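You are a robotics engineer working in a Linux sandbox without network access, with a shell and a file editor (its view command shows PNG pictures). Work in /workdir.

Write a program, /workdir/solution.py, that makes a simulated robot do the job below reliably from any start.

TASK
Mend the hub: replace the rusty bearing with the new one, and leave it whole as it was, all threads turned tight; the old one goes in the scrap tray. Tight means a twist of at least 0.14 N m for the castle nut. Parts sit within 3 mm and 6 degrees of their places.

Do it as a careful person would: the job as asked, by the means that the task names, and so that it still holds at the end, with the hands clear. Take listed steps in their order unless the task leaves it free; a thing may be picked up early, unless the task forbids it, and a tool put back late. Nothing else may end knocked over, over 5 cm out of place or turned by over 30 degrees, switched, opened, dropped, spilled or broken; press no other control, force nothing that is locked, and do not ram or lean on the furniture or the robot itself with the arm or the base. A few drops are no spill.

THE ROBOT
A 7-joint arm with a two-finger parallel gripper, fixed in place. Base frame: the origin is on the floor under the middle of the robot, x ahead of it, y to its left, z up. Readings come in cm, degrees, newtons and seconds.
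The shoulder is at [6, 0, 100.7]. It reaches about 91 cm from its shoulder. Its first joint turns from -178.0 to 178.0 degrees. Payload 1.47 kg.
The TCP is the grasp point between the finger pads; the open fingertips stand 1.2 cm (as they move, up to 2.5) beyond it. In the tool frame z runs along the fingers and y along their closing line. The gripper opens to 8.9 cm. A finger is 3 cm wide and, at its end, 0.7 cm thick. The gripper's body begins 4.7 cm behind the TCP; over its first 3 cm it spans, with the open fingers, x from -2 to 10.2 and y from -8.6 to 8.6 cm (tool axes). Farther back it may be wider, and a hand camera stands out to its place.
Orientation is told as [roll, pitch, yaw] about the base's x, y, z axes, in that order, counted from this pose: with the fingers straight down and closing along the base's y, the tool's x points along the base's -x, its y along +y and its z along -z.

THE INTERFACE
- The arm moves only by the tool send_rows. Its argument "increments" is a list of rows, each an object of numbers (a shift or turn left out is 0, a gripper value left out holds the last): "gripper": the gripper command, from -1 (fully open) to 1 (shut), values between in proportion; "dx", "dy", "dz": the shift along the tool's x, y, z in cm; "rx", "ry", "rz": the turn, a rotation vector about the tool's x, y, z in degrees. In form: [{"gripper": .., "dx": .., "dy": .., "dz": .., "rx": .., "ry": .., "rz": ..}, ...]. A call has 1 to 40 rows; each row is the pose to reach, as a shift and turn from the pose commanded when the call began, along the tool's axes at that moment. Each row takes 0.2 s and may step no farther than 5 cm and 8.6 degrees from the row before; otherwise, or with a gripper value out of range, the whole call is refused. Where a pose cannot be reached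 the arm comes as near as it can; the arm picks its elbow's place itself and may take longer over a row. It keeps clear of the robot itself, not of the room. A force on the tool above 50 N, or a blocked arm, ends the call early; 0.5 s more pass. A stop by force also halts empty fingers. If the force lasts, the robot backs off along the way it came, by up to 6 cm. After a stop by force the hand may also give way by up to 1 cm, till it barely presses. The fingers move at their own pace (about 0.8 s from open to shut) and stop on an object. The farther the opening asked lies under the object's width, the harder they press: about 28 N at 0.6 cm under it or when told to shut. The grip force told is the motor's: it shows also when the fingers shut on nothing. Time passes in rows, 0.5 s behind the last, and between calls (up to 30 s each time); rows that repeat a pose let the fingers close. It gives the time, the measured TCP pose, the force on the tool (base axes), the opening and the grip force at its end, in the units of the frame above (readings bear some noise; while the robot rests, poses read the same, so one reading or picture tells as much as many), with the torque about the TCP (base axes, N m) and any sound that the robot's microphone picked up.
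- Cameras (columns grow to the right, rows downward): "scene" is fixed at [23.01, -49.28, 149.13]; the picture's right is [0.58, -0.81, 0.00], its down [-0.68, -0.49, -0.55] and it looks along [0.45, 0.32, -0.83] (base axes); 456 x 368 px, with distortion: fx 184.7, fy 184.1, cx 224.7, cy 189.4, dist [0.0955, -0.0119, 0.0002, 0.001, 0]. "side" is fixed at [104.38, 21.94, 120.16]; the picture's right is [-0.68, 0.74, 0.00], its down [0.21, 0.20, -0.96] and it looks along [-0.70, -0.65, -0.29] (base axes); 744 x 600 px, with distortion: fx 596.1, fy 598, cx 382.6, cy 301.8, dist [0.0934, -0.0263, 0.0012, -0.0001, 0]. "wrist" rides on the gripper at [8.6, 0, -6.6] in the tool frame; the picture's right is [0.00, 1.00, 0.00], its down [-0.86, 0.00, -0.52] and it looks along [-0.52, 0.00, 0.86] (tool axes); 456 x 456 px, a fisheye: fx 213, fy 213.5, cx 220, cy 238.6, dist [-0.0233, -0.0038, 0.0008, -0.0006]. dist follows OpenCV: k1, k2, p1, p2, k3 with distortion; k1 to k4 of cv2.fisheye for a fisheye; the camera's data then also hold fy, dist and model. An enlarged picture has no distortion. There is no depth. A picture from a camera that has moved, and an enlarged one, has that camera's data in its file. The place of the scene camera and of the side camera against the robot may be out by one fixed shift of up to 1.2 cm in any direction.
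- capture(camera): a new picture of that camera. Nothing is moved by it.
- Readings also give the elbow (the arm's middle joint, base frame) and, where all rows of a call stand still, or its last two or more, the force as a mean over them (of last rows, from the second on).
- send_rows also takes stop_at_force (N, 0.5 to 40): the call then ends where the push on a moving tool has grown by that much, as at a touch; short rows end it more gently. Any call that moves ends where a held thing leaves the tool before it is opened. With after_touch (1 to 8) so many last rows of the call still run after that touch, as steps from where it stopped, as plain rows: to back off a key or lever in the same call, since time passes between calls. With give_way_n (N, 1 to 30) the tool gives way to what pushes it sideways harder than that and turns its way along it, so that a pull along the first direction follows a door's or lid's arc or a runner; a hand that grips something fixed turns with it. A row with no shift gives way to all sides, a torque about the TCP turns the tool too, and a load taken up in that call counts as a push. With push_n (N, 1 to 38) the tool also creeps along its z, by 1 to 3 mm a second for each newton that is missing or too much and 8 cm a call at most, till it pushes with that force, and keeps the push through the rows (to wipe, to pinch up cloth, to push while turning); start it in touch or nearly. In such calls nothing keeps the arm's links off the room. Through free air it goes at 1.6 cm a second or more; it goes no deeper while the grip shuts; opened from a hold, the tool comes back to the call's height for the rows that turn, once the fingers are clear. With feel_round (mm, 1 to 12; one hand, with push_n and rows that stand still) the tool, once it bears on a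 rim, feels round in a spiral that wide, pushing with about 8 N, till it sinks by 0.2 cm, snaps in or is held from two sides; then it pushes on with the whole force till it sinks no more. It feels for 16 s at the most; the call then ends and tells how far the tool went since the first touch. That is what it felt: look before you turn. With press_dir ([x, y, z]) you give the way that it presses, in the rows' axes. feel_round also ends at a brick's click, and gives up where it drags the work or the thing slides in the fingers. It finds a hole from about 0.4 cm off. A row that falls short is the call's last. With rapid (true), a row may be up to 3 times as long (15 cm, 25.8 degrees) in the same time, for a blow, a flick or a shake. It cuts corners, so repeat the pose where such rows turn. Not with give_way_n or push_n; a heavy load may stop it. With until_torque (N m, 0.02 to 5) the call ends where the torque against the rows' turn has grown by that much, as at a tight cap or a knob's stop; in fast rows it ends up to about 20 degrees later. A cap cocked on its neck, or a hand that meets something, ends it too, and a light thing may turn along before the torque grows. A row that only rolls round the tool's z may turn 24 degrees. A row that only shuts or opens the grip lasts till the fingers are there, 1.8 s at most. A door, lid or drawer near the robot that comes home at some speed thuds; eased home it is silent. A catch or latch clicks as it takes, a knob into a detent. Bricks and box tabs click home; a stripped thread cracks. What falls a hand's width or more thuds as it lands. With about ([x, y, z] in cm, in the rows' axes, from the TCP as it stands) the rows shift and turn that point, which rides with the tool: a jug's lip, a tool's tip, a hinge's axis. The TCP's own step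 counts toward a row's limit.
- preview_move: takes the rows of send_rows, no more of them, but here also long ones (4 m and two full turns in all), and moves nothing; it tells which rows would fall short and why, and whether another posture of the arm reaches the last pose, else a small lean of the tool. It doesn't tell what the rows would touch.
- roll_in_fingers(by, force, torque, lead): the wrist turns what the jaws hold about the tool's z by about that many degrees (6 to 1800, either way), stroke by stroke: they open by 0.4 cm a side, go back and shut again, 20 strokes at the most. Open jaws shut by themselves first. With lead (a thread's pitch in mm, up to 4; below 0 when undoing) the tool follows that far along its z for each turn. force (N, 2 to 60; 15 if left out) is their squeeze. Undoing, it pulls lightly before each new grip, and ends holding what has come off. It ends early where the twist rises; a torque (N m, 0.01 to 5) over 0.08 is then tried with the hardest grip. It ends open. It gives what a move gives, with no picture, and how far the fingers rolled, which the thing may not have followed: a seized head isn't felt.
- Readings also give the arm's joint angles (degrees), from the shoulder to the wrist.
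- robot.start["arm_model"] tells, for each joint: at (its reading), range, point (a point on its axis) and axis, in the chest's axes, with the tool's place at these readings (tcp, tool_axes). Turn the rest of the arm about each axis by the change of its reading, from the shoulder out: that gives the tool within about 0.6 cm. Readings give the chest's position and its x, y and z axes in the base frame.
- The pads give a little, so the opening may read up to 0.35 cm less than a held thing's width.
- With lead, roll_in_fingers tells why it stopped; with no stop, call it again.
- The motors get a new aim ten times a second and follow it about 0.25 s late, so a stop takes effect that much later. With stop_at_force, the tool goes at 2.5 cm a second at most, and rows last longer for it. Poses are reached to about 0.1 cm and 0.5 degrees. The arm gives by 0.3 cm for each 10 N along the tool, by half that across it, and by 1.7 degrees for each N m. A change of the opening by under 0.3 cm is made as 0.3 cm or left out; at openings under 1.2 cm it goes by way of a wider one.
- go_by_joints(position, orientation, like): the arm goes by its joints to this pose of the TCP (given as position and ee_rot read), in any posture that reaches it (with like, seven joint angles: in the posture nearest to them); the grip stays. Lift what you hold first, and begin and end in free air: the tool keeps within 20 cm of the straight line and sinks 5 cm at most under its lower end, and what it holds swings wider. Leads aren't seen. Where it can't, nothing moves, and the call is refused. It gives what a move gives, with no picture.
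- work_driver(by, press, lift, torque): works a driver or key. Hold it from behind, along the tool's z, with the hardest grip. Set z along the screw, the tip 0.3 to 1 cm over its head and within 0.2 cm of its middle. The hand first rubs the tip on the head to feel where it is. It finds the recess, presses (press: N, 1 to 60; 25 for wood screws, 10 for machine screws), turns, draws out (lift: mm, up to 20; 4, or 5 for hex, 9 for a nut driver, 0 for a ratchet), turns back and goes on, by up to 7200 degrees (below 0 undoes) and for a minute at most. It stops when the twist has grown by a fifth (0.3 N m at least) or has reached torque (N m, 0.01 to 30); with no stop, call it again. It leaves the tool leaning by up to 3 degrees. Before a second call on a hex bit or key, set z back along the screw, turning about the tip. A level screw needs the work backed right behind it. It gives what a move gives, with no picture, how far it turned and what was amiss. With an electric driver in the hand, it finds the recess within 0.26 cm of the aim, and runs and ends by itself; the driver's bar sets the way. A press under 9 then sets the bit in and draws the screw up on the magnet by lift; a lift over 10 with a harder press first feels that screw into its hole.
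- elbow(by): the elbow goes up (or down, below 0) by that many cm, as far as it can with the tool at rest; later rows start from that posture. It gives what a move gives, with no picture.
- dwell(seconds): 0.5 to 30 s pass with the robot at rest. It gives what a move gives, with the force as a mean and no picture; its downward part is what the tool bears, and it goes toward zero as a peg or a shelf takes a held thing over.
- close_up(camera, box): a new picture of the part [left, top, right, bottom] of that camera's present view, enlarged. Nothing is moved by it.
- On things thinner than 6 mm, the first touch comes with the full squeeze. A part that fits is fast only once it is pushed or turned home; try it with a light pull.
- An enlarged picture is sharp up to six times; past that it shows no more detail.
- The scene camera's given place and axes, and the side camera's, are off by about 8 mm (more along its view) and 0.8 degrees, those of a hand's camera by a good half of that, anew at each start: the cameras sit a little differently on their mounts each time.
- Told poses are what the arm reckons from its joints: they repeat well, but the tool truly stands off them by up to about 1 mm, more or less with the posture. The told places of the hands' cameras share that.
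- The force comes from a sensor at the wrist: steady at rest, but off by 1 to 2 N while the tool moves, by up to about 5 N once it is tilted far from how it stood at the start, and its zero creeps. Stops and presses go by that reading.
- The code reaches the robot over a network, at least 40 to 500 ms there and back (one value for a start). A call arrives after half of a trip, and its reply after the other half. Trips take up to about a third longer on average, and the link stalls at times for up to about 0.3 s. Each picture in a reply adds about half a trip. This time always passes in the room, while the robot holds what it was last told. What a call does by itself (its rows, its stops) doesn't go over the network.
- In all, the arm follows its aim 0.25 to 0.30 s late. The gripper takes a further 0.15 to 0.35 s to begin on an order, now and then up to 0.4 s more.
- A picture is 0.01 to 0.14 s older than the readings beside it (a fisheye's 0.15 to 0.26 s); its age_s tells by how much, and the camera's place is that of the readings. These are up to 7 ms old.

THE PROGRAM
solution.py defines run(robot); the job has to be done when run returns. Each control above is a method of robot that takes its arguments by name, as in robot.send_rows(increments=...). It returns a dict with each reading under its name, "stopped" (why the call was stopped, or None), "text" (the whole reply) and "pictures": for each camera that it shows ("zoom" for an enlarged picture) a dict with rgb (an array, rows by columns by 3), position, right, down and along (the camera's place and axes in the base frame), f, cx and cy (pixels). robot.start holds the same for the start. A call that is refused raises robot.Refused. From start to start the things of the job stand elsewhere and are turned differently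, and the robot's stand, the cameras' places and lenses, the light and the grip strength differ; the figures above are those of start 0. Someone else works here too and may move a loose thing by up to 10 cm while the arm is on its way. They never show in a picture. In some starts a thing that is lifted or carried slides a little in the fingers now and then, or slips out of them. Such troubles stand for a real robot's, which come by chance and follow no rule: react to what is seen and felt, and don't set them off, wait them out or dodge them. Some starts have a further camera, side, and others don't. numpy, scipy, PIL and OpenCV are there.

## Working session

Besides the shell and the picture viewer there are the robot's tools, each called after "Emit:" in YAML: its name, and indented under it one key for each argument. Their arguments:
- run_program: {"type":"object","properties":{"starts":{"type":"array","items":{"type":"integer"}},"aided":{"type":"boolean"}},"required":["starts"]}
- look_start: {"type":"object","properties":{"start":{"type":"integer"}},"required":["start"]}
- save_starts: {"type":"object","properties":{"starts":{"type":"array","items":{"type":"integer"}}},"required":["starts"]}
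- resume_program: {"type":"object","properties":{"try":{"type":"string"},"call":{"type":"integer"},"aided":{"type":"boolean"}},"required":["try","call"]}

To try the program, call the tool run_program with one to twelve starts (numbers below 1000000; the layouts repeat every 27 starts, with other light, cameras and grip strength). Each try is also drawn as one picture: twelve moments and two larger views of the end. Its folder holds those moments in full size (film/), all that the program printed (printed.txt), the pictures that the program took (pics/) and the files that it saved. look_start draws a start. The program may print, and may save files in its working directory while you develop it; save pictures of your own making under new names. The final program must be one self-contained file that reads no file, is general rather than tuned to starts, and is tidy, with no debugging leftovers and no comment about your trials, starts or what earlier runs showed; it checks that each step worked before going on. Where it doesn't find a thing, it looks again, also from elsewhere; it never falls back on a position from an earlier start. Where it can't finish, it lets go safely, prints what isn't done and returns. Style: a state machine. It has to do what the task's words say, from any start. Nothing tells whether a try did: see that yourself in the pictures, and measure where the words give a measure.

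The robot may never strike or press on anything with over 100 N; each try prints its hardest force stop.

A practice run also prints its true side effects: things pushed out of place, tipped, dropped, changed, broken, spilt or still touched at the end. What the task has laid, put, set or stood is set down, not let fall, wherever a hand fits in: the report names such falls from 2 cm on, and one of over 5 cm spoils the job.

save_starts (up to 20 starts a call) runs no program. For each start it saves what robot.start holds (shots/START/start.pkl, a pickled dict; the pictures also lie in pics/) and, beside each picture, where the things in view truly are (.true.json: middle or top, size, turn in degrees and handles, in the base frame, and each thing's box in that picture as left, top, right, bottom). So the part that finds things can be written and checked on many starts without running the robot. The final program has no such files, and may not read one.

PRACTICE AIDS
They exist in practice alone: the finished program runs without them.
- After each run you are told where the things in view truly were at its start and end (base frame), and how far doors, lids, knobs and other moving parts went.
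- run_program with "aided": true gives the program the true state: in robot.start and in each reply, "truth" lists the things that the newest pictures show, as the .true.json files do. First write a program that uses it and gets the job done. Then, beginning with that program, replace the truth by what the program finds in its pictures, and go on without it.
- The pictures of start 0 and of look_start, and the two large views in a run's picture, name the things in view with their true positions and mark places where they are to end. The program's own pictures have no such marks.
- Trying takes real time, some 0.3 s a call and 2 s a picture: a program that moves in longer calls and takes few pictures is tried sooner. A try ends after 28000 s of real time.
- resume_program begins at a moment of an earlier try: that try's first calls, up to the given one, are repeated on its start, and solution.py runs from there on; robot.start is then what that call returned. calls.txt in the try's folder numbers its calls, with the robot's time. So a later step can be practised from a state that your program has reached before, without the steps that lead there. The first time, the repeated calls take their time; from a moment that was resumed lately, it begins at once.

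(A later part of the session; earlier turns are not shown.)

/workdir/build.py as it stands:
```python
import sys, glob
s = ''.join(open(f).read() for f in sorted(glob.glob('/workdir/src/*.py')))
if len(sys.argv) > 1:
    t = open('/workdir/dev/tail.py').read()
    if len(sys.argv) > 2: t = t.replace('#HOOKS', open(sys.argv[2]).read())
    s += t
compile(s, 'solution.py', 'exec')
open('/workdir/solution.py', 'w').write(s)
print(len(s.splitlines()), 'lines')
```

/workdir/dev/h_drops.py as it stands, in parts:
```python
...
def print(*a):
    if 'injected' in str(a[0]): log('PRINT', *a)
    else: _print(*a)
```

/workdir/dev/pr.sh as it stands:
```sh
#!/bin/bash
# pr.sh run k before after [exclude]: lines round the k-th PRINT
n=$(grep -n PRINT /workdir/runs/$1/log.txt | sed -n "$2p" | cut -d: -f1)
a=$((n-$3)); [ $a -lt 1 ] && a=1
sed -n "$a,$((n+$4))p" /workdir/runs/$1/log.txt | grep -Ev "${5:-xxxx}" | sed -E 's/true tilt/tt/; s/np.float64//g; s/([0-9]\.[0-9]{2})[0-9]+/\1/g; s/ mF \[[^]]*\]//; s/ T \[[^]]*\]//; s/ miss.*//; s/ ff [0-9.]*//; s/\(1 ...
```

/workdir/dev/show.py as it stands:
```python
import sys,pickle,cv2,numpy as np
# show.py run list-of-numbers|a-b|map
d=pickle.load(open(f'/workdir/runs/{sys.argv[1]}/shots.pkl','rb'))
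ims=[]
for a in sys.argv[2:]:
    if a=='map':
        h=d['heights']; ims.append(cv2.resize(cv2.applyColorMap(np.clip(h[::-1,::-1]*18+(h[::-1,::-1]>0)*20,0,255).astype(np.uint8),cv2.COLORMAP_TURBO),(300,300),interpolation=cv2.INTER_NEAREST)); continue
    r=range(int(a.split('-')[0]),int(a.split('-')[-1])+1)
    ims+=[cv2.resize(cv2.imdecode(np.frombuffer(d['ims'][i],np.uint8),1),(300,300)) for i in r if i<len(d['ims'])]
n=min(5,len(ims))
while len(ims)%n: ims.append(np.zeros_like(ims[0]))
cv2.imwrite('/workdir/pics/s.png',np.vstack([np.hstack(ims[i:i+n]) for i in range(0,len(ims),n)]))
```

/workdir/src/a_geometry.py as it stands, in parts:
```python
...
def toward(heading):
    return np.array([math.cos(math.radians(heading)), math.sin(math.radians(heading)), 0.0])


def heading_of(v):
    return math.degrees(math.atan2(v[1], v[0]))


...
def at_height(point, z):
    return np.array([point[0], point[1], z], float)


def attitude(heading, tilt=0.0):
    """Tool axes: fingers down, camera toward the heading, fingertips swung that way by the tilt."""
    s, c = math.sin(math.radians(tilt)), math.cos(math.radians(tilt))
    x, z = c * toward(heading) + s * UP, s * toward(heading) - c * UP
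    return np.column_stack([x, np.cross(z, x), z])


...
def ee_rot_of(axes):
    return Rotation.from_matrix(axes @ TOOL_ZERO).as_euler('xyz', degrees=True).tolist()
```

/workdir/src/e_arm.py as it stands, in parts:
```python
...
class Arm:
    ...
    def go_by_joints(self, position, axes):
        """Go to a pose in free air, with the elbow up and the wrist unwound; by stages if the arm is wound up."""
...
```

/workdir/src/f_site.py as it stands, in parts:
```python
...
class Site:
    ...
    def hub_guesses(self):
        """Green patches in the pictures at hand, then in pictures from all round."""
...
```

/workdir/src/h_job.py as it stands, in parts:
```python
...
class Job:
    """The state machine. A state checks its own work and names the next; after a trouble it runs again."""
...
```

```bash
cd /workdir && J=1 W=200 dev/pr.sh 031_start12 1 30 3 | head -34; W=200 dev/pr.sh 031_start34 5 42 0 '^  send|choose_way castle|best nut s 0.[01]' | tail -32
```

```text
STATE find_hub t 1.2
 REFUSED go_by_joints it found no way there; nothing moved
 elbo 0 t: 3.2 p [39.09,2.26,114.37] r [0.1,0.3,-0.2] w 8.89 j [32.2,-28.1,-19.7,112.3,-9.0,94.6,-165.8] out of reach,approached as far as the arm can: row 1 
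 go_b 0 t: 4.9 p [42.83,5.23,118.36] r [9.5,-6.4,-41.4] w 8.89 j [28.3,-27.4,-14.4,109.3,-6.6,85.8,-124.5] 
 REFUSED go_by_joints it found no way there; nothing moved
 elbo 0 t: 5.9 p [42.81,5.22,118.35] r [9.5,-6.4,-41.2] w 8.89 j [28.3,-27.4,-14.4,109.4,-6.6,85.8,-124.7] out of reach,approached as far as the arm can: row 1 
 go_b 0 t: 7.6 p [45.93,8.36,122.95] r [22.7,2.7,-80.8] w 8.89 j [24.0,-26.6,-8.8,106.4,-4.0,77.1,-83.2] 
 REFUSED go_by_joints it found no way there; nothing moved
 elbo 0 t: 8.6 p [45.9,8.34,122.94] r [22.7,2.6,-80.7] w 8.89 j [24.0,-26.7,-8.8,106.4,-4.0,77.1,-83.3] out of reach,approached as far as the arm can: row 1 
 go_b 0 t: 10.2 p [48.31,11.64,128.22] r [24.1,24.5,-116.1] w 8.89 j [20.7,-25.6,-3.8,102.8,-1.8,68.9,-41.6] 
 REFUSED go_by_joints it found no way there; nothing moved
 elbo 0 t: 11.3 p [48.3,11.63,128.19] r [24.2,24.5,-116.0] w 8.89 j [20.8,-25.7,-3.9,102.9,-1.8,68.8,-41.8] out of reach,approached as far as the arm can: row 1 
 go_b 0 t: 12.9 p [49.8,14.9,133.69] r [-0.1,45.0,-161.3] w 8.89 j [17.9,-25.1,0.6,100.1,0.5,59.9,-0.3] 
 REFUSED go_by_joints it found no way there; nothing moved
PRINT Trouble with finding the hub: it found no way there; nothing moved
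STATE recover it found no way there; nothing moved t 12.9
STATE find_hub t 12.9
 REFUSED go_by_joints it found no way there; nothing moved
 fit examine nut s 0.01 [ 46.26 -20.14 74.15] moved [ 0.05 0.12 -0.01] tilt 3 yaw 20 err [-0.16 14.23 -0.46] tt 114 yaw -110.0 #78
 fit examine nut s 0.10 [ 44.77 -20.66 74.93] moved [ 0.02 -0.19 -0. ] tilt 24 yaw -0 err [-1.3 13.78 0.26] tt 114 yaw -110.0 #78
 fit examine nut s 0.23 [ 44.57 -22.37 75.89] moved [0.61 0.54 0.14] tilt 84 yaw 144 err [-2.38 12.59 0.57] tt 114 yaw -110.0 #78
 fit examine nut s 0.10 [ 46.36 -19.74 76.09] moved [-0.05 0.44 0.21] tilt 158 yaw -6 err [-0.32 14.76 -0.04] tt 114 yaw -110.0 #78
 fit examine nut s 0.04 [ 46.26 -20.16 75.35] moved [ 0.11 0.15 -0.58] tilt 164 yaw -157 err [ 0.05 14.13 -0.81] tt 114 yaw -110.0 #78
 fit examine nut s 0.01 [ 46.26 -20.14 74.15] moved [ 0. 0. -0.] tilt 3 yaw 20 err [-0.16 14.23 -0.46] tt 114 yaw -110.0 #78
 fit examine nut s 0.10 [ 44.77 -20.65 74.91] moved [-0. 0.01 -0.02] tilt 24 yaw 0 err [-1.31 13.78 0.23] tt 114 yaw -110.0 #78
 fit examine nut s 0.23 [ 44.57 -22.37 75.89] moved [0. 0. 0.] tilt 84 yaw 144 err [-2.38 12.59 0.57] tt 114 yaw -110.0 #78
 fit examine nut s 0.10 [ 46.36 -19.74 76.1 ] moved [ 0. -0.01 0. ] tilt 158 yaw -6 err [-0.32 14.76 -0.04] tt 114 yaw -110.0 #78
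 fit examine nut s 0.04 [ 46.26 -20.16 75.35] moved [-0. -0. -0.] tilt 164 yaw -157 err [ 0.05 14.13 -0.81] tt 114 yaw -110.0 #78
 fit best nut s 0.23 [ 44.57 -22.37 75.89] moved [0. 0. 0.] tilt 84 yaw 144 err [-2.38 12.59 0.57] tt 114 yaw -110.0 #78
 < examine True
 < choose_way Way(heading=314.82, tilt=0, spare=1.6)
 fit fit_turned nut s 0.06 [ 44. -21.76 75.89] moved [-0.57 0.6 0. ] tilt 84 yaw 145 err [-2.96 13.19 0.57] tt 114 yaw -110.0 #80
 > search castle nut t 732.0
 > examine castle nut [ 44.77 -22.33 74. ] t 732.0
 fit examine nut s 0.01 [ 45.97 -24.45 73.51] moved [-0.17 0. -0.29] tilt 6 yaw 38 err [-0.48 9.89 -1.11] tt 114 yaw -110.0 #81
 fit examine nut s 0.08 [ 43.37 -21.17 74.02] moved [0.09 0.07 0.05] tilt 24 yaw -10 err [-2.74 13.12 -0.66] tt 114 yaw -110.0 #81
 fit examine nut s 0.22 [ 44.51 -22.51 75.63] moved [0.11 0.01 0.46] tilt 85 yaw 170 err [-2.46 12.45 0.3 ] tt 114 yaw -110.0 #81
 fit examine nut s 0.08 [ 43.59 -22.27 75.7 ] moved [ 0.17 0.18 -0.11] tilt 157 yaw -94 err [-2.86 12.43 -0.43] tt 114 yaw -110.0 #81
 fit examine nut s 0.08 [ 43.19 -20.86 74.66] moved [-0.23 -0.08 -0.53] tilt 169 yaw -129 err [-3.25 13.4 -1.52] tt 114 yaw -110.0 #81
 fit examine nut s 0.01 [ 45.97 -24.45 73.51] moved [0. 0. 0.] tilt 6 yaw 38 err [-0.48 9.89 -1.11] tt 114 yaw -110.0 #81
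 fit examine nut s 0.11 [ 43.23 -21.2 73.76] moved [-0.14 -0.03 -0.26] tilt 28 yaw -12 err [-2.86 13.01 -0.95] tt 114 yaw -110.0 #81
 fit examine nut s 0.22 [ 44.5 -22.51 75.63] moved [-0. -0.01 -0. ] tilt 85 yaw 174 err [-2.46 12.44 0.3 ] tt 114 yaw -110.0 #81
 fit examine nut s 0.09 [ 43.59 -22.27 75.7 ] moved [0. 0. 0.] tilt 157 yaw -94 err [-2.86 12.43 -0.42] tt 114 yaw -110.0 #81
 fit examine nut s 0.08 [ 43.19 -20.86 74.66] moved [ 0. 0. -0.] tilt 169 yaw -129 err [-3.25 13.4 -1.52] tt 114 yaw -110.0 #81
 fit best nut s 0.22 [ 44.5 -22.51 75.63] moved [-0. -0.01 -0. ] tilt 85 yaw 174 err [-2.46 12.44 0.3 ] tt 114 yaw -110.0 #81
 < examine True
 < choose_way Way(heading=315.19, tilt=0, spare=1.6)
PRINT Trouble with unscrewing the castle nut: the castle nut does not stay where it is seen
```

```bash
cd /workdir && W=200 dev/pr.sh 031_start0 5 16 34 'choose_way' | cut -c1-180
```

```text
 send 2 t: 579.5 p [62.15,-40.89,89.65] r [0.0,0.0,135.1] F [0.3,0.1,0.3] w 7.03 
 send 4 t: 581.0 p [62.16,-40.9,89.67] r [-0.1,0.0,135.1] F [0.3,0.2,0.6] w 7.03 
 send 14 4 t: 584.5 p [62.19,-40.91,83.52] r [-0.1,0.0,135.1] F [0.3,0.2,0.5] w 7.03 
 send 8 3 t: 586.8 p [62.17,-40.89,82.58] r [-0.1,0.0,135.1] F [0.2,0.3,0.5] w 7.03 
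 send 4 t: 588.4 p [62.19,-40.94,82.56] r [-0.1,0.0,135.1] F [0.1,0.5,0.7] w 7.03 
 send 3 t: 590.3 p [62.18,-40.94,82.55] r [0.0,0.0,134.6] F [-0.1,-0.1,0.7] w 5.48 
 > lift t 590.3
 send 10 t: 593.0 p [62.22,-40.99,93.7] r [-0.1,0.0,134.6] F [0.3,0.0,-5.5] w 5.48 
 fit check_grasp hub s 0.47 [ 62.23 -40.95 88.5 ] moved [ 0.02 0.02 -0.02] tilt 0 yaw -45 err [ 0.03 0.05 -0.05] tt 1 yaw -135.0 #51
 fit check_grasp hub s 0.48 [ 62.2 -40.9 88.55] moved [-0.03 0.04 0.05] tilt 1 yaw -45 err [ 0.03 0.06 -0. ] tt 1 yaw -135.0 #51
 fit check_grasp hub s 0.47 [ 62.19 -40.91 88.56] moved [-0.02 0.05 0.04] tilt 1 yaw -45 err [0.02 0.05 0.01] tt 1 yaw -135.0 #51
 > choose_place [29] (0, 0.0) t 594.3
 < choose_place (array([ 52.78, -20.02, 74.09]), -45.00)
 > descend [ 52.78 -20.02 74.09] -45.00 [1] t 594.3
 send 25 t: 597.5 p [59.68,-35.36,93.11] r [-0.1,0.1,134.6] F [0.2,0.1,0.5] w 4.65 heard: thud,thud stopped in row 8: the held thing left the tool; the commanded pose is now the me
PRINT Trouble with lifting the hub off: the part slipped out of the fingers
STATE recover the part slipped out of the fingers t 597.5
 > let_go t 597.5
 send 3 t: 599.2 p [59.67,-35.36,93.09] r [-0.1,0.0,134.6] F [0.6,0.2,0.4] w 5.84 
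 send 2 t: 600.3 p [59.67,-35.36,93.1] r [-0.1,0.0,134.6] F [0.4,0.0,0.4] w 5.84 
 > go_home t 600.3
 send 2 t: 601.4 p [59.67,-35.36,93.1] r [-0.1,0.0,134.6] F [0.4,-0.1,0.6] w 5.84 
 send 10 t: 604.2 p [44.55,-23.33,108.08] r [-0.1,0.0,134.6] F [0.2,0.3,0.7] w 5.84 
 go_b 0 t: 605.5 p [44.6,-23.31,108.14] r [-0.2,19.8,134.8] F [0.3,0.1,0.1] w 5.84 
STATE take_hub_off t 605.5
 > pick hub 0.0 t 605.5
 > straddle hub 0.0 t 605.5
 > search hub t 605.5
 > examine hub [ 59.78 -35.52 74.09] t 605.5
 send 11 t: 608.6 p [61.17,-36.95,92.06] r [0.2,0.3,135.0] F [0.4,0.2,0.6] w 5.84 
 send 17 t: 614.5 p [61.45,-34.42,92.03] r [0.3,0.0,-144.7] F [0.0,0.4,0.6] w 5.84 
 fit best hub s 0.07 [ 57.27 -33.62 74.1 ] moved [-2.51 1.9 0.01] tilt 0 yaw 65 err [ 1.47 -2.22 -0.55] tt 132 yaw -159.0 #52
 fit best hub s 0.07 [ 58.15 -32.62 76.27] moved [-1.63 1.53 0.83] tilt 25 yaw -102 err [ 2.06 -2.56 1.32] tt 132 yaw -159.0 #52
 fit examine hub s 0.07 [ 57.22 -33.51 73.89] moved [-0.05 0.11 -0.21] tilt 0 yaw 68 err [ 1.42 -2.12 -0.76] tt 132 yaw -159.0 #52
 fit examine hub s 0.08 [ 58.24 -32.92 76.51] moved [ 0.09 -0.3 0.24] tilt 17 yaw -103 err [ 2.08 -2.41 1.72] tt 132 yaw -159.0 #52
 fit examine hub s 0.07 [ 57.21 -33.52 73.88] moved [-0.01 -0.01 -0.01] tilt 0 yaw 68 err [ 1.41 -2.12 -0.77] tt 132 yaw -159.0 #52
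 fit examine hub s 0.08 [ 58.24 -32.91 76.52] moved [0. 0. 0.] tilt 17 yaw -103 err [ 2.09 -2.41 1.72] tt 132 yaw -159.0 #52
 fit best hub s 0.08 [ 58.24 -32.91 76.52] moved [0. 0. 0.] tilt 17 yaw -103 err [ 2.09 -2.41 1.72] tt 132 yaw -159.0 #52
 < examine False
 > survey t 615.7
 send 27 t: 623.7 p [63.62,-14.1,102.01] r [-0.1,20.3,85.2] F [0.2,0.0,0.6] w 5.84 
 send 11 t: 628.4 p [44.51,-23.32,104.05] r [0.1,10.4,135.3] F [0.2,0.0,0.6] w 5.84 
 send 11 t: 633.0 p [35.41,-42.47,102.12] r [0.3,19.9,-174.7] F [0.4,0.4,0.7] w 5.84 
 send 11 t: 637.6 p [56.58,-35.32,104.08] r [0.4,20.3,135.0] F [0.0,-0.1,0.6] w 5.84 
 > see_tray [4] t 638.9
 < see_tray True
 tray [ 50.08 -55.57 74.09] 29.05 {'name': 'scrap', 'top': [49.9, -55.8, 74.4], 'size': [12.4, 10.4], 'yaw': -151.0}
 > likely_places hub green t 638.9
 < likely_places [[56.3, -31.5, 74.5]]
 > examine hub [ 56.28 -31.52 74.49] t 638.9
```

```bash
cd /workdir && grep -n "STATE take_nut_off" runs/031_start34/log.txt | head -5; W=200 dev/pr.sh 031_start34 4 0 75 '^  send|choose_way castle|fit (examine|check)|best nut s 0.[0]' | head -42;  python dev/show.py 031_start0 map 52-55 && cp pics/s.png pics/s1.png; python dev/show.py 031_start34 map 45-53 && python -c "
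import cv2,numpy as np
a=cv2.imread('pics/s1.png');b=cv2.imread('pics/s.png');w=max(a.shape[1],b.shape[1])
f=lambda x:np.pad(x,((0,0),(0,w-x.shape[1]),(0,0)))
cv2.imwrite('pics/s.png',np.vstack([f(a),f(b)]))"
```

```text
118:STATE take_nut_off t 119.4
165:STATE take_nut_off t 340.8
229:STATE take_nut_off t 428.8
570:STATE take_nut_off t 752.9
692:STATE take_nut_off t 855.1
PRINT Trouble with unscrewing the castle nut: injected
STATE recover injected t 417.2
 > let_go t 417.2
 > go_home t 421.4
 go_b 0 t: 428.8 p [47.97,-12.58,108.05] r [-0.3,20.0,134.9] F [0.5,-0.4,-0.9] w 4.32 
STATE take_nut_off t 428.8
 > pick castle nut 0.0 t 428.8
 > straddle castle nut 0.0 t 428.8
 > search castle nut t 428.8
 > examine castle nut [ 60.77 -38.33 74. ] t 428.8
 fit best nut s 0.26 [ 61. -38.17 74.46] moved [0.24 0.16 0.46] tilt 0 yaw 50 err [0. 0.03 0.45] tt 180 yaw 50.0 #41
 fit best nut s 0.13 [ 60.78 -38.41 74.6 ] moved [0.25 0.16 0.09] tilt 25 yaw 49 err [-0.01 0.05 0.52] tt 180 yaw 50.0 #41
 fit best nut s 0.18 [ 61.08 -38.06 75.57] moved [ 0.08 0.03 -0.34] tilt 155 yaw 49 err [-0.14 -0.12 0.06] tt 180 yaw 50.0 #41
 fit best nut s 0.40 [ 61.01 -38.17 75.54] moved [ 0.24 0.16 -0.04] tilt 180 yaw -129 err [ 0.01 0.03 -0.05] tt 180 yaw 50.0 #41
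 fit best nut s 0.40 [ 60.99 -38.16 75.56] moved [-0. -0. -0.] tilt 179 yaw -129 err [ 0.01 0.03 -0.03] tt 180 yaw 50.0 #41
 < examine True
 < choose_way Way(heading=(200.58), tilt=-12.0, spare=1.6)
 fit best nut s 0.29 [ 61.04 -38.16 75.56] moved [0.05 0. 0. ] tilt 179 yaw -130 err [ 0.06 0.03 -0.03] tt 180 yaw 50.0 #43
 < choose_way Way(heading=(199.93), tilt=-12.0, spare=1.6)
 > lift t 469.0
 > choose_place [40] ((58.0), 0.0) t 472.3
 < choose_place (array([ 46.27, -34.33, 74. ]), 15.03)
 > descend [ 46.27 -34.33 74. ] 15.03 [1] t 472.3
 < descend -0.24
 > release t 497.9
 > go_home t 501.8
```

View /workdir/pics/s.png

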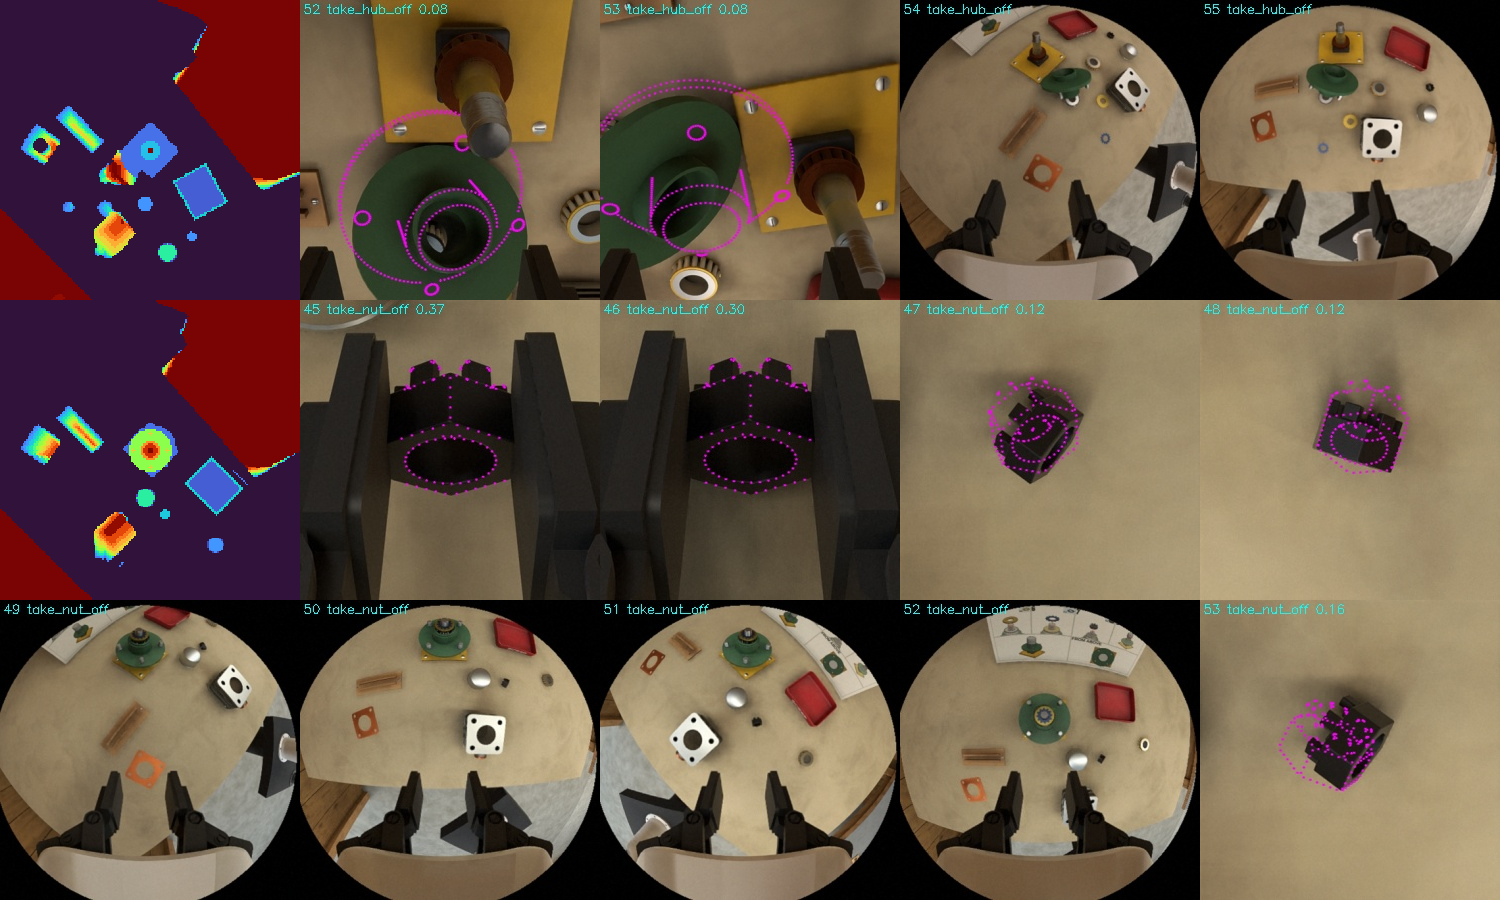

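```bash
cd /workdir && cat > dev/h_p.py <<'EOF'
def _fh(self):
    arm = self.arm
    gs = self.site.hub_guesses()
    g = next(gs); print('guess', g, arm.shoulder)
    az = heading_of(g - arm.shoulder)
    for dz in (34,):
      for like in ([az, -25, 0, 100, 0, 60, 0], [az, 0, 0, 100, 0, 60, 0], [az, -25, 0, 130, 0, 60, 0], None):
        p = at_height(g - 22 * toward(az), 74 + dz)
        try:
            r = self.robot.go_by_joints(position=p.tolist(), orientation=ee_rot_of(attitude(az, 35)), **({'like': like} if like else {}))
            print('ok', p, like, r['joint angles'])
        except self.robot.Refused as e: print('no', p, like, e)
    return 'done'
Job.find_hub = _fh
EOF
python build.py dev dev/h_p.py
```

```text
1766 lines
```

Emit:
run_program:
  starts: [12]
  aided: true

```text
start 12: the program ran to its end; ended at 7 s after 6 calls; force stops 0; side effects: none; picture: runs/032_start12/film.png
truly, at the start (base frame, cm): new bearing middle [53.7, 5.4, 74.8], turned 170.0 degrees; flanged hub body middle [63.0, 20.0, 80.6], turned -90.0 degrees; dust cap middle [63.0, 20.0, 85.5], turned -90.0 degrees; scrap top [68.5, 4.4, 74.4], turned 59.0 degrees; finned cylinder middle [37.0, 10.0, 77.3], turned 0.0 degrees
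truly, at the end (base frame, cm): new bearing middle [53.7, 5.4, 74.8], turned 170.0 degrees; flanged hub body middle [63.0, 20.0, 80.6], turned -90.0 degrees; dust cap middle [63.0, 20.0, 85.5], turned -90.0 degrees; scrap top [68.5, 4.4, 74.4], turned 59.0 degrees; finned cylinder middle [37.0, 10.0, 77.3], turned 0.0 degrees; scrap tray middle [68.5, 4.4, 75.5], turned 59.0 degrees
guess [62.   19.03 79.6 ] [  6.     0.03 100.69]
no [ 41.17  11.96 108.  ] [18.74134044519272, -25, 0, 100, 0, 60, 0] it found no way there; nothing moved
ok [ 41.17  11.96 108.  ] [18.74134044519272, 0, 0, 100, 0, 60, 0] [-2.2, -50.3, 16.6, 150.7, 23.5, 44.8, -17.8]
ok [ 41.17  11.96 108.  ] [18.74134044519272, -25, 0, 130, 0, 60, 0] [18.8, -48.3, 0.0, 151.5, 0.0, 41.7, 0.0]
ok [ 41.17  11.96 108.  ] None [18.7, -48.3, 0.0, 151.5, 0.1, 41.7, -0.1]
The hub is mended.
```

```bash
cd /workdir; ls; wc -l src/*; cat build.py; cat src/a_geometry.py src/b_shapes.py
```

```text
build.py
dev
pics
runs
shots
solution.py
src
start0
   72 src/a_geometry.py
  153 src/b_shapes.py
  253 src/c_vision.py
  109 src/d_bench.py
  176 src/e_arm.py
  330 src/f_site.py
  367 src/g_hands.py
  188 src/h_job.py
 1648 total
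import sys, glob
s = ''.join(open(f).read() for f in sorted(glob.glob('/workdir/src/*.py')))
if len(sys.argv) > 1:
    t = open('/workdir/dev/tail.py').read()
    if len(sys.argv) > 2: t = t.replace('#HOOKS', open(sys.argv[2]).read())
    s += t
compile(s, 'solution.py', 'exec')
open('/workdir/solution.py', 'w').write(s)
print(len(s.splitlines()), 'lines')
"""Replace the hub's rusty inner bearing.

The robot finds the hub, calibrates its wrist camera on it and maps the bench. It takes off the dust
cap and the castle nut, lifts off the hub with the outer bearing and the washers riding in it, lays
the rusty bearing in the scrap tray, seats the new one and builds everything up again. Each state
looks before it acts and checks what it did; a part that was dropped or moved is searched for.

Lengths are in cm, angles in degrees, forces in N.
"""
import collections
import contextlib
import dataclasses
import functools
import itertools
import math

import cv2
import numpy as np
from scipy.spatial.transform import Rotation

# ---------------------------------------------------------------- geometry

UP = np.array([0.0, 0.0, 1.0])
FLAT = np.array([1.0, 1.0, 0.0])
TOOL_ZERO = np.diag([-1.0, 1.0, -1.0])


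def unit(v):
    return v / (np.linalg.norm(v, axis=-1, keepdims=True) + 1e-12)


def turn(rotation_vector):
    """Rotation matrix of a rotation vector in degrees."""
    return Rotation.from_rotvec(rotation_vector, degrees=True).as_matrix()


def toward(heading):
    return np.array([math.cos(math.radians(heading)), math.sin(math.radians(heading)), 0.0])


def heading_of(v):
    return math.degrees(math.atan2(v[1], v[0]))


def wrap(angle, period=360.0):
    return (angle + period / 2) % period - period / 2


def apart(a, b):
    """Distance seen from above."""
    return float(np.linalg.norm((np.asarray(a) - b)[:2]))


def at_height(point, z):
    return np.array([point[0], point[1], z], float)


def attitude(heading, tilt=0.0):
    """Tool axes: fingers down, camera toward the heading, fingertips swung that way by the tilt."""
    s, c = math.sin(math.radians(tilt)), math.cos(math.radians(tilt))
    x, z = c * toward(heading) + s * UP, s * toward(heading) - c * UP
    return np.column_stack([x, np.cross(z, x), z])


def axes_of(ee_rot):
    return Rotation.from_euler('xyz', ee_rot, degrees=True).as_matrix() @ TOOL_ZERO


def ee_rot_of(axes):
    return Rotation.from_matrix(axes @ TOOL_ZERO).as_euler('xyz', degrees=True).tolist()


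# ------------------------------------------------------------------ shapes

def fingertip(width):
    """How far the fingertips stand beyond the TCP."""
    return float(np.interp(width, [0, 2, 4, 5, 6, 7, 8.9], [2.45, 2.5, 2.4, 2.27, 2.08, 1.84, 1.2]))


def hand_boxes(width, margin=0.0):
    """The hand as boxes in the tool's axes; the wrist and the camera come last."""
    half, tip = width / 2, fingertip(width)
    boxes = []
    for x, y, z in ((1.5, (half, half + 0.75), (tip - 1.2, tip)),
                    (1.6, (half, half + 1.5), (tip - 4.0, tip - 1.2)),
                    (1.5, (half - 0.3, half + 2.4), (-3.2, tip - 4.0)),
                    (1.2, (min(half, 2.0), half + 3.6), (-4.6, -3.2)),
                    (0.8, (5.0, min(half + 4.9, 8.6)), (-8.0, -4.2))):
        boxes += [([-x, y[0], z[0]], [x, y[1], z[1]]), ([-x, -y[1], z[0]], [x, -y[0], z[1]])]
    boxes += [([-2.7, -5.4, -8.0], [2.7, 5.4, -4.55]), ([-3.6, -5.4, -15.0], [3.6, 5.4, -8.0]),
              ([-5.7, -2.5, -12.6], [-3.0, 2.5, -7.2]), ([-4.5, -4.5, -24.0], [4.5, 4.5, -15.0]),
              ([7.0, -1.6, -10.5], [11.0, 1.6, -4.7])]
    return [(np.array(low) - margin, np.array(high) + margin) for low, high in boxes]


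@functools.lru_cache(maxsize=None)
def hand_points(width):
    """Points that fill the hand."""
    boxes = [np.meshgrid(*(np.linspace(a, b, int((b - a) / 0.6) + 2) for a, b in zip(low, high)))
             for low, high in hand_boxes(width)]
    return np.vstack([np.stack(box, axis=-1).reshape(-1, 3) for box in boxes])


class Shape:
    """A turned part: its outline as (radius, height) corners, and which of them show as rings.

    Walls are the pairs of corners whose sides show. Studs are (ring radius, radius, foot, top).
    """

    def __init__(self, outline, rings, walls=(), studs=None):
        self.outline = np.array(outline, float)
        self.radius, self.height = self.outline.max(0)
        self.bore = self.outline[:, 0].min()
        self.walls = [self.outline[list(pair)] for pair in walls]
        self.studs = studs
        self.solid = np.zeros((int(self.height * 50) + 3, int(self.radius * 50) + 3), np.uint8)
        cv2.fillPoly(self.solid, [np.round(self.outline * 50).astype(np.int32)], 1)
        self.solid = cv2.erode(self.solid, np.ones((3, 3), np.uint8))
        circles = [(np.array([0, 0, h]), r) for r, h in self.outline[list(rings)]]
        if studs:
            circles += [(studs[0] * toward(a) + studs[3] * UP, studs[1] * 0.8) for a in (45, 135, 225, 315)]
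        self.points, self.directions = map(np.vstack, zip(*(self.ring(*c) for c in circles)))
        self.discs = circles
        self.hull = np.vstack([self.ring(h * UP, r)[0] for r, h in self.outline])

    @staticmethod
    def ring(middle, radius):
        spokes = np.array([toward(a) for a in np.linspace(0, 360, int(16 + 18 * radius), endpoint=False)])
        return middle + radius * spokes, np.cross(UP, spokes)

    @staticmethod
    def line(a, b):
        steps = np.linspace(0.1, 0.9, max(2, int(np.linalg.norm(b - a) / 0.2)))[:, None]
        return a + steps * (b - a), np.tile(unit(b - a), (len(steps), 1))

    def contains(self, points):
        r = (np.hypot(points[..., 0], points[..., 1]) * 50 + 0.5).astype(int)
        h = np.floor(points[..., 2] * 50 + 0.5).astype(int)
        rows, columns = self.solid.shape
        inside = (h > 0) & (self.solid[np.clip(h, 0, rows - 1), np.minimum(r, columns - 1)] > 0)
        if self.studs:
            ring, radius, foot, top = self.studs
            off = np.abs(points[..., :2]) - ring * math.sqrt(0.5)
            inside |= ((np.hypot(off[..., 0], off[..., 1]) < radius) & (points[..., 2] > foot)
                       & (points[..., 2] < top - 0.03))
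        return inside

    def hides(self, points, eye):
        """Which points the shape covers, seen from the eye (all in the shape's frame)."""
        rays = unit(eye - points)
        nearest = np.einsum('ij,ij->i', self.height / 2 * UP - points, rays)[:, None]
        span = math.hypot(self.radius, self.height / 2)
        steps = np.linspace(0, 1, 70) ** 1.5 * np.minimum(2 * span, np.maximum(nearest + span, 0))
        steps += np.maximum(nearest - span, 0.06)
        return self.contains(points[:, None] + steps[..., None] * rays[:, None]).any(1)

    def edges(self, eye):
        parts = [(self.points, self.directions)]
        for (r0, h0), (r1, h1) in self.walls:
            lean = (r0 + (r1 - r0) / (h1 - h0) * (eye[2] - h0)) / (math.hypot(*eye[:2]) + 1e-9)
            for side in (-1, 1) if abs(lean) < 0.9 else ():
                spoke = toward(heading_of(eye) + side * math.degrees(math.acos(lean)))
                parts.append(self.line(r0 * spoke + h0 * UP, r1 * spoke + h1 * UP))
        points, directions = map(np.vstack, zip(*parts))
        seen = ~self.hides(points, eye)
        return points[seen], directions[seen]


class Stamped(Shape):
    """A flat part with a round hole: slabs of (corners, foot, top) that stand on one another."""

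    def __init__(self, slabs, bore):
        self.radius = max(np.linalg.norm(corners, axis=1).max() for corners, _, _ in slabs)
        self.height, self.bore, self.walls = slabs[-1][2], bore, ()
        self.tops = np.zeros((201, 201), np.float32)
        parts = [self.ring(h * UP, bore) for h in (0, slabs[0][2])]
        for corners, foot, top in slabs:
            cv2.fillPoly(self.tops, [np.round(corners[:, :2] * 50 + 100).astype(np.int32)], top)
            for a, b in zip(corners, np.roll(corners, 1, axis=0)):
                parts.append(self.line(a + top * UP, b + top * UP))
                if top - foot > 0.4:
                    parts.append(self.line(a + foot * UP, a + top * UP))
                if top - foot > 0.8:
                    parts.append(self.line(a + foot * UP, b + foot * UP))
        cv2.circle(self.tops, (100, 100), round(bore * 50), 0, -1)
        self.tops = cv2.erode(self.tops, np.ones((3, 3), np.uint8))
        self.points, self.directions = map(np.vstack, zip(*parts))
        self.discs = [(self.height * UP, self.radius)]
        self.hull = self.points

    def contains(self, points):
        x, y = (np.clip(points[..., i] * 50 + 100.5, 0, 200).astype(int) for i in (0, 1))
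        return (points[..., 2] > 0.02) & (points[..., 2] < self.tops[y, x] - 0.02)


def castle_nut():
    slabs = [(np.array([1.385 * toward(a) for a in range(30, 390, 60)]), 0, 1.07)]
    tooth = np.array([[0.88, -0.265, 0], [1.12, -0.265, 0], [1.12, 0.265, 0], [0.88, 0.265, 0]])
    return Stamped(slabs + [(tooth @ turn(a * UP), 1.07, 1.58) for a in range(0, 360, 60)], 0.87)


def toothed_washer():
    tooth = ((1.31, -13), (1.57, -2), (1.57, 2), (1.31, 13))
    return Stamped([(np.array([r * toward(a + b) for a in range(0, 360, 30) for r, b in tooth]), 0, 0.2)], 0.84)


CAP = Shape([(2.55, 0), (2.78, 0), (2.78, 0.15), (2.68, 0.2), (2.49, 4.1), (1.5, 4.3), (0, 4.4), (0, 4.25),
             (2.4, 3.95)], rings=(0, 1, 2, 4), walls=[(3, 4)])
NUT = castle_nut()
LOCK_WASHER = toothed_washer()
WASHER = Shape([(0.85, 0), (1.92, 0), (1.92, 0.3), (0.85, 0.3)], rings=(1, 2, 3))
OUTER_BEARING = Shape([(1.0, 0), (1.7, 0), (1.97, 1.5), (1.97, 1.7), (1.0, 1.7)], rings=(0, 1, 3, 4), walls=[(1, 2)])
BEARING = Shape([(1.29, 0), (2.27, 0), (2.27, 0.15), (2.09, 1.51), (1.88, 1.51), (1.88, 1.6), (1.29, 1.6)],
                rings=(0, 1, 3, 5, 6), walls=[(2, 3)])
HUB = Shape([(2.3, 0), (3.2, 0), (3.2, 1.45), (6.17, 1.45), (6.17, 2.2), (2.74, 2.2), (2.74, 5.9), (2.5, 5.9),
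             (2.5, 6.5), (2.08, 6.5)], rings=(3, 4, 6, 9), walls=[(5, 6)], studs=(4.99, 0.52, 2.2, 4.5))
RIDERS = Shape([(0.85, 5.8), (1.97, 5.8), (1.97, 8.0), (0.85, 8.0)], rings=(2,))  # what rides in the hub
SPINDLE = Shape([(0, 0), (1.7, 0), (1.7, 3.4), (1.24, 3.4), (1.24, 5.2), (0.98, 7.5), (0.98, 10.1), (0.8, 10.25),
                 (0.8, 12.8), (0.66, 12.95), (0, 12.95)], rings=(8, 9), walls=[(7, 8)])
THREAD_PITCH = 1.5  # mm
PLATE_REACH, PLATE_HEIGHT = 9.0, 0.8
BLOCK_REACH, BLOCK_HEIGHT = 2.9, 2.6
TRAY_SIZE, TRAY_RIM, TRAY_FLOOR = np.array([13.0, 11.0]), 3.0, 0.4
```

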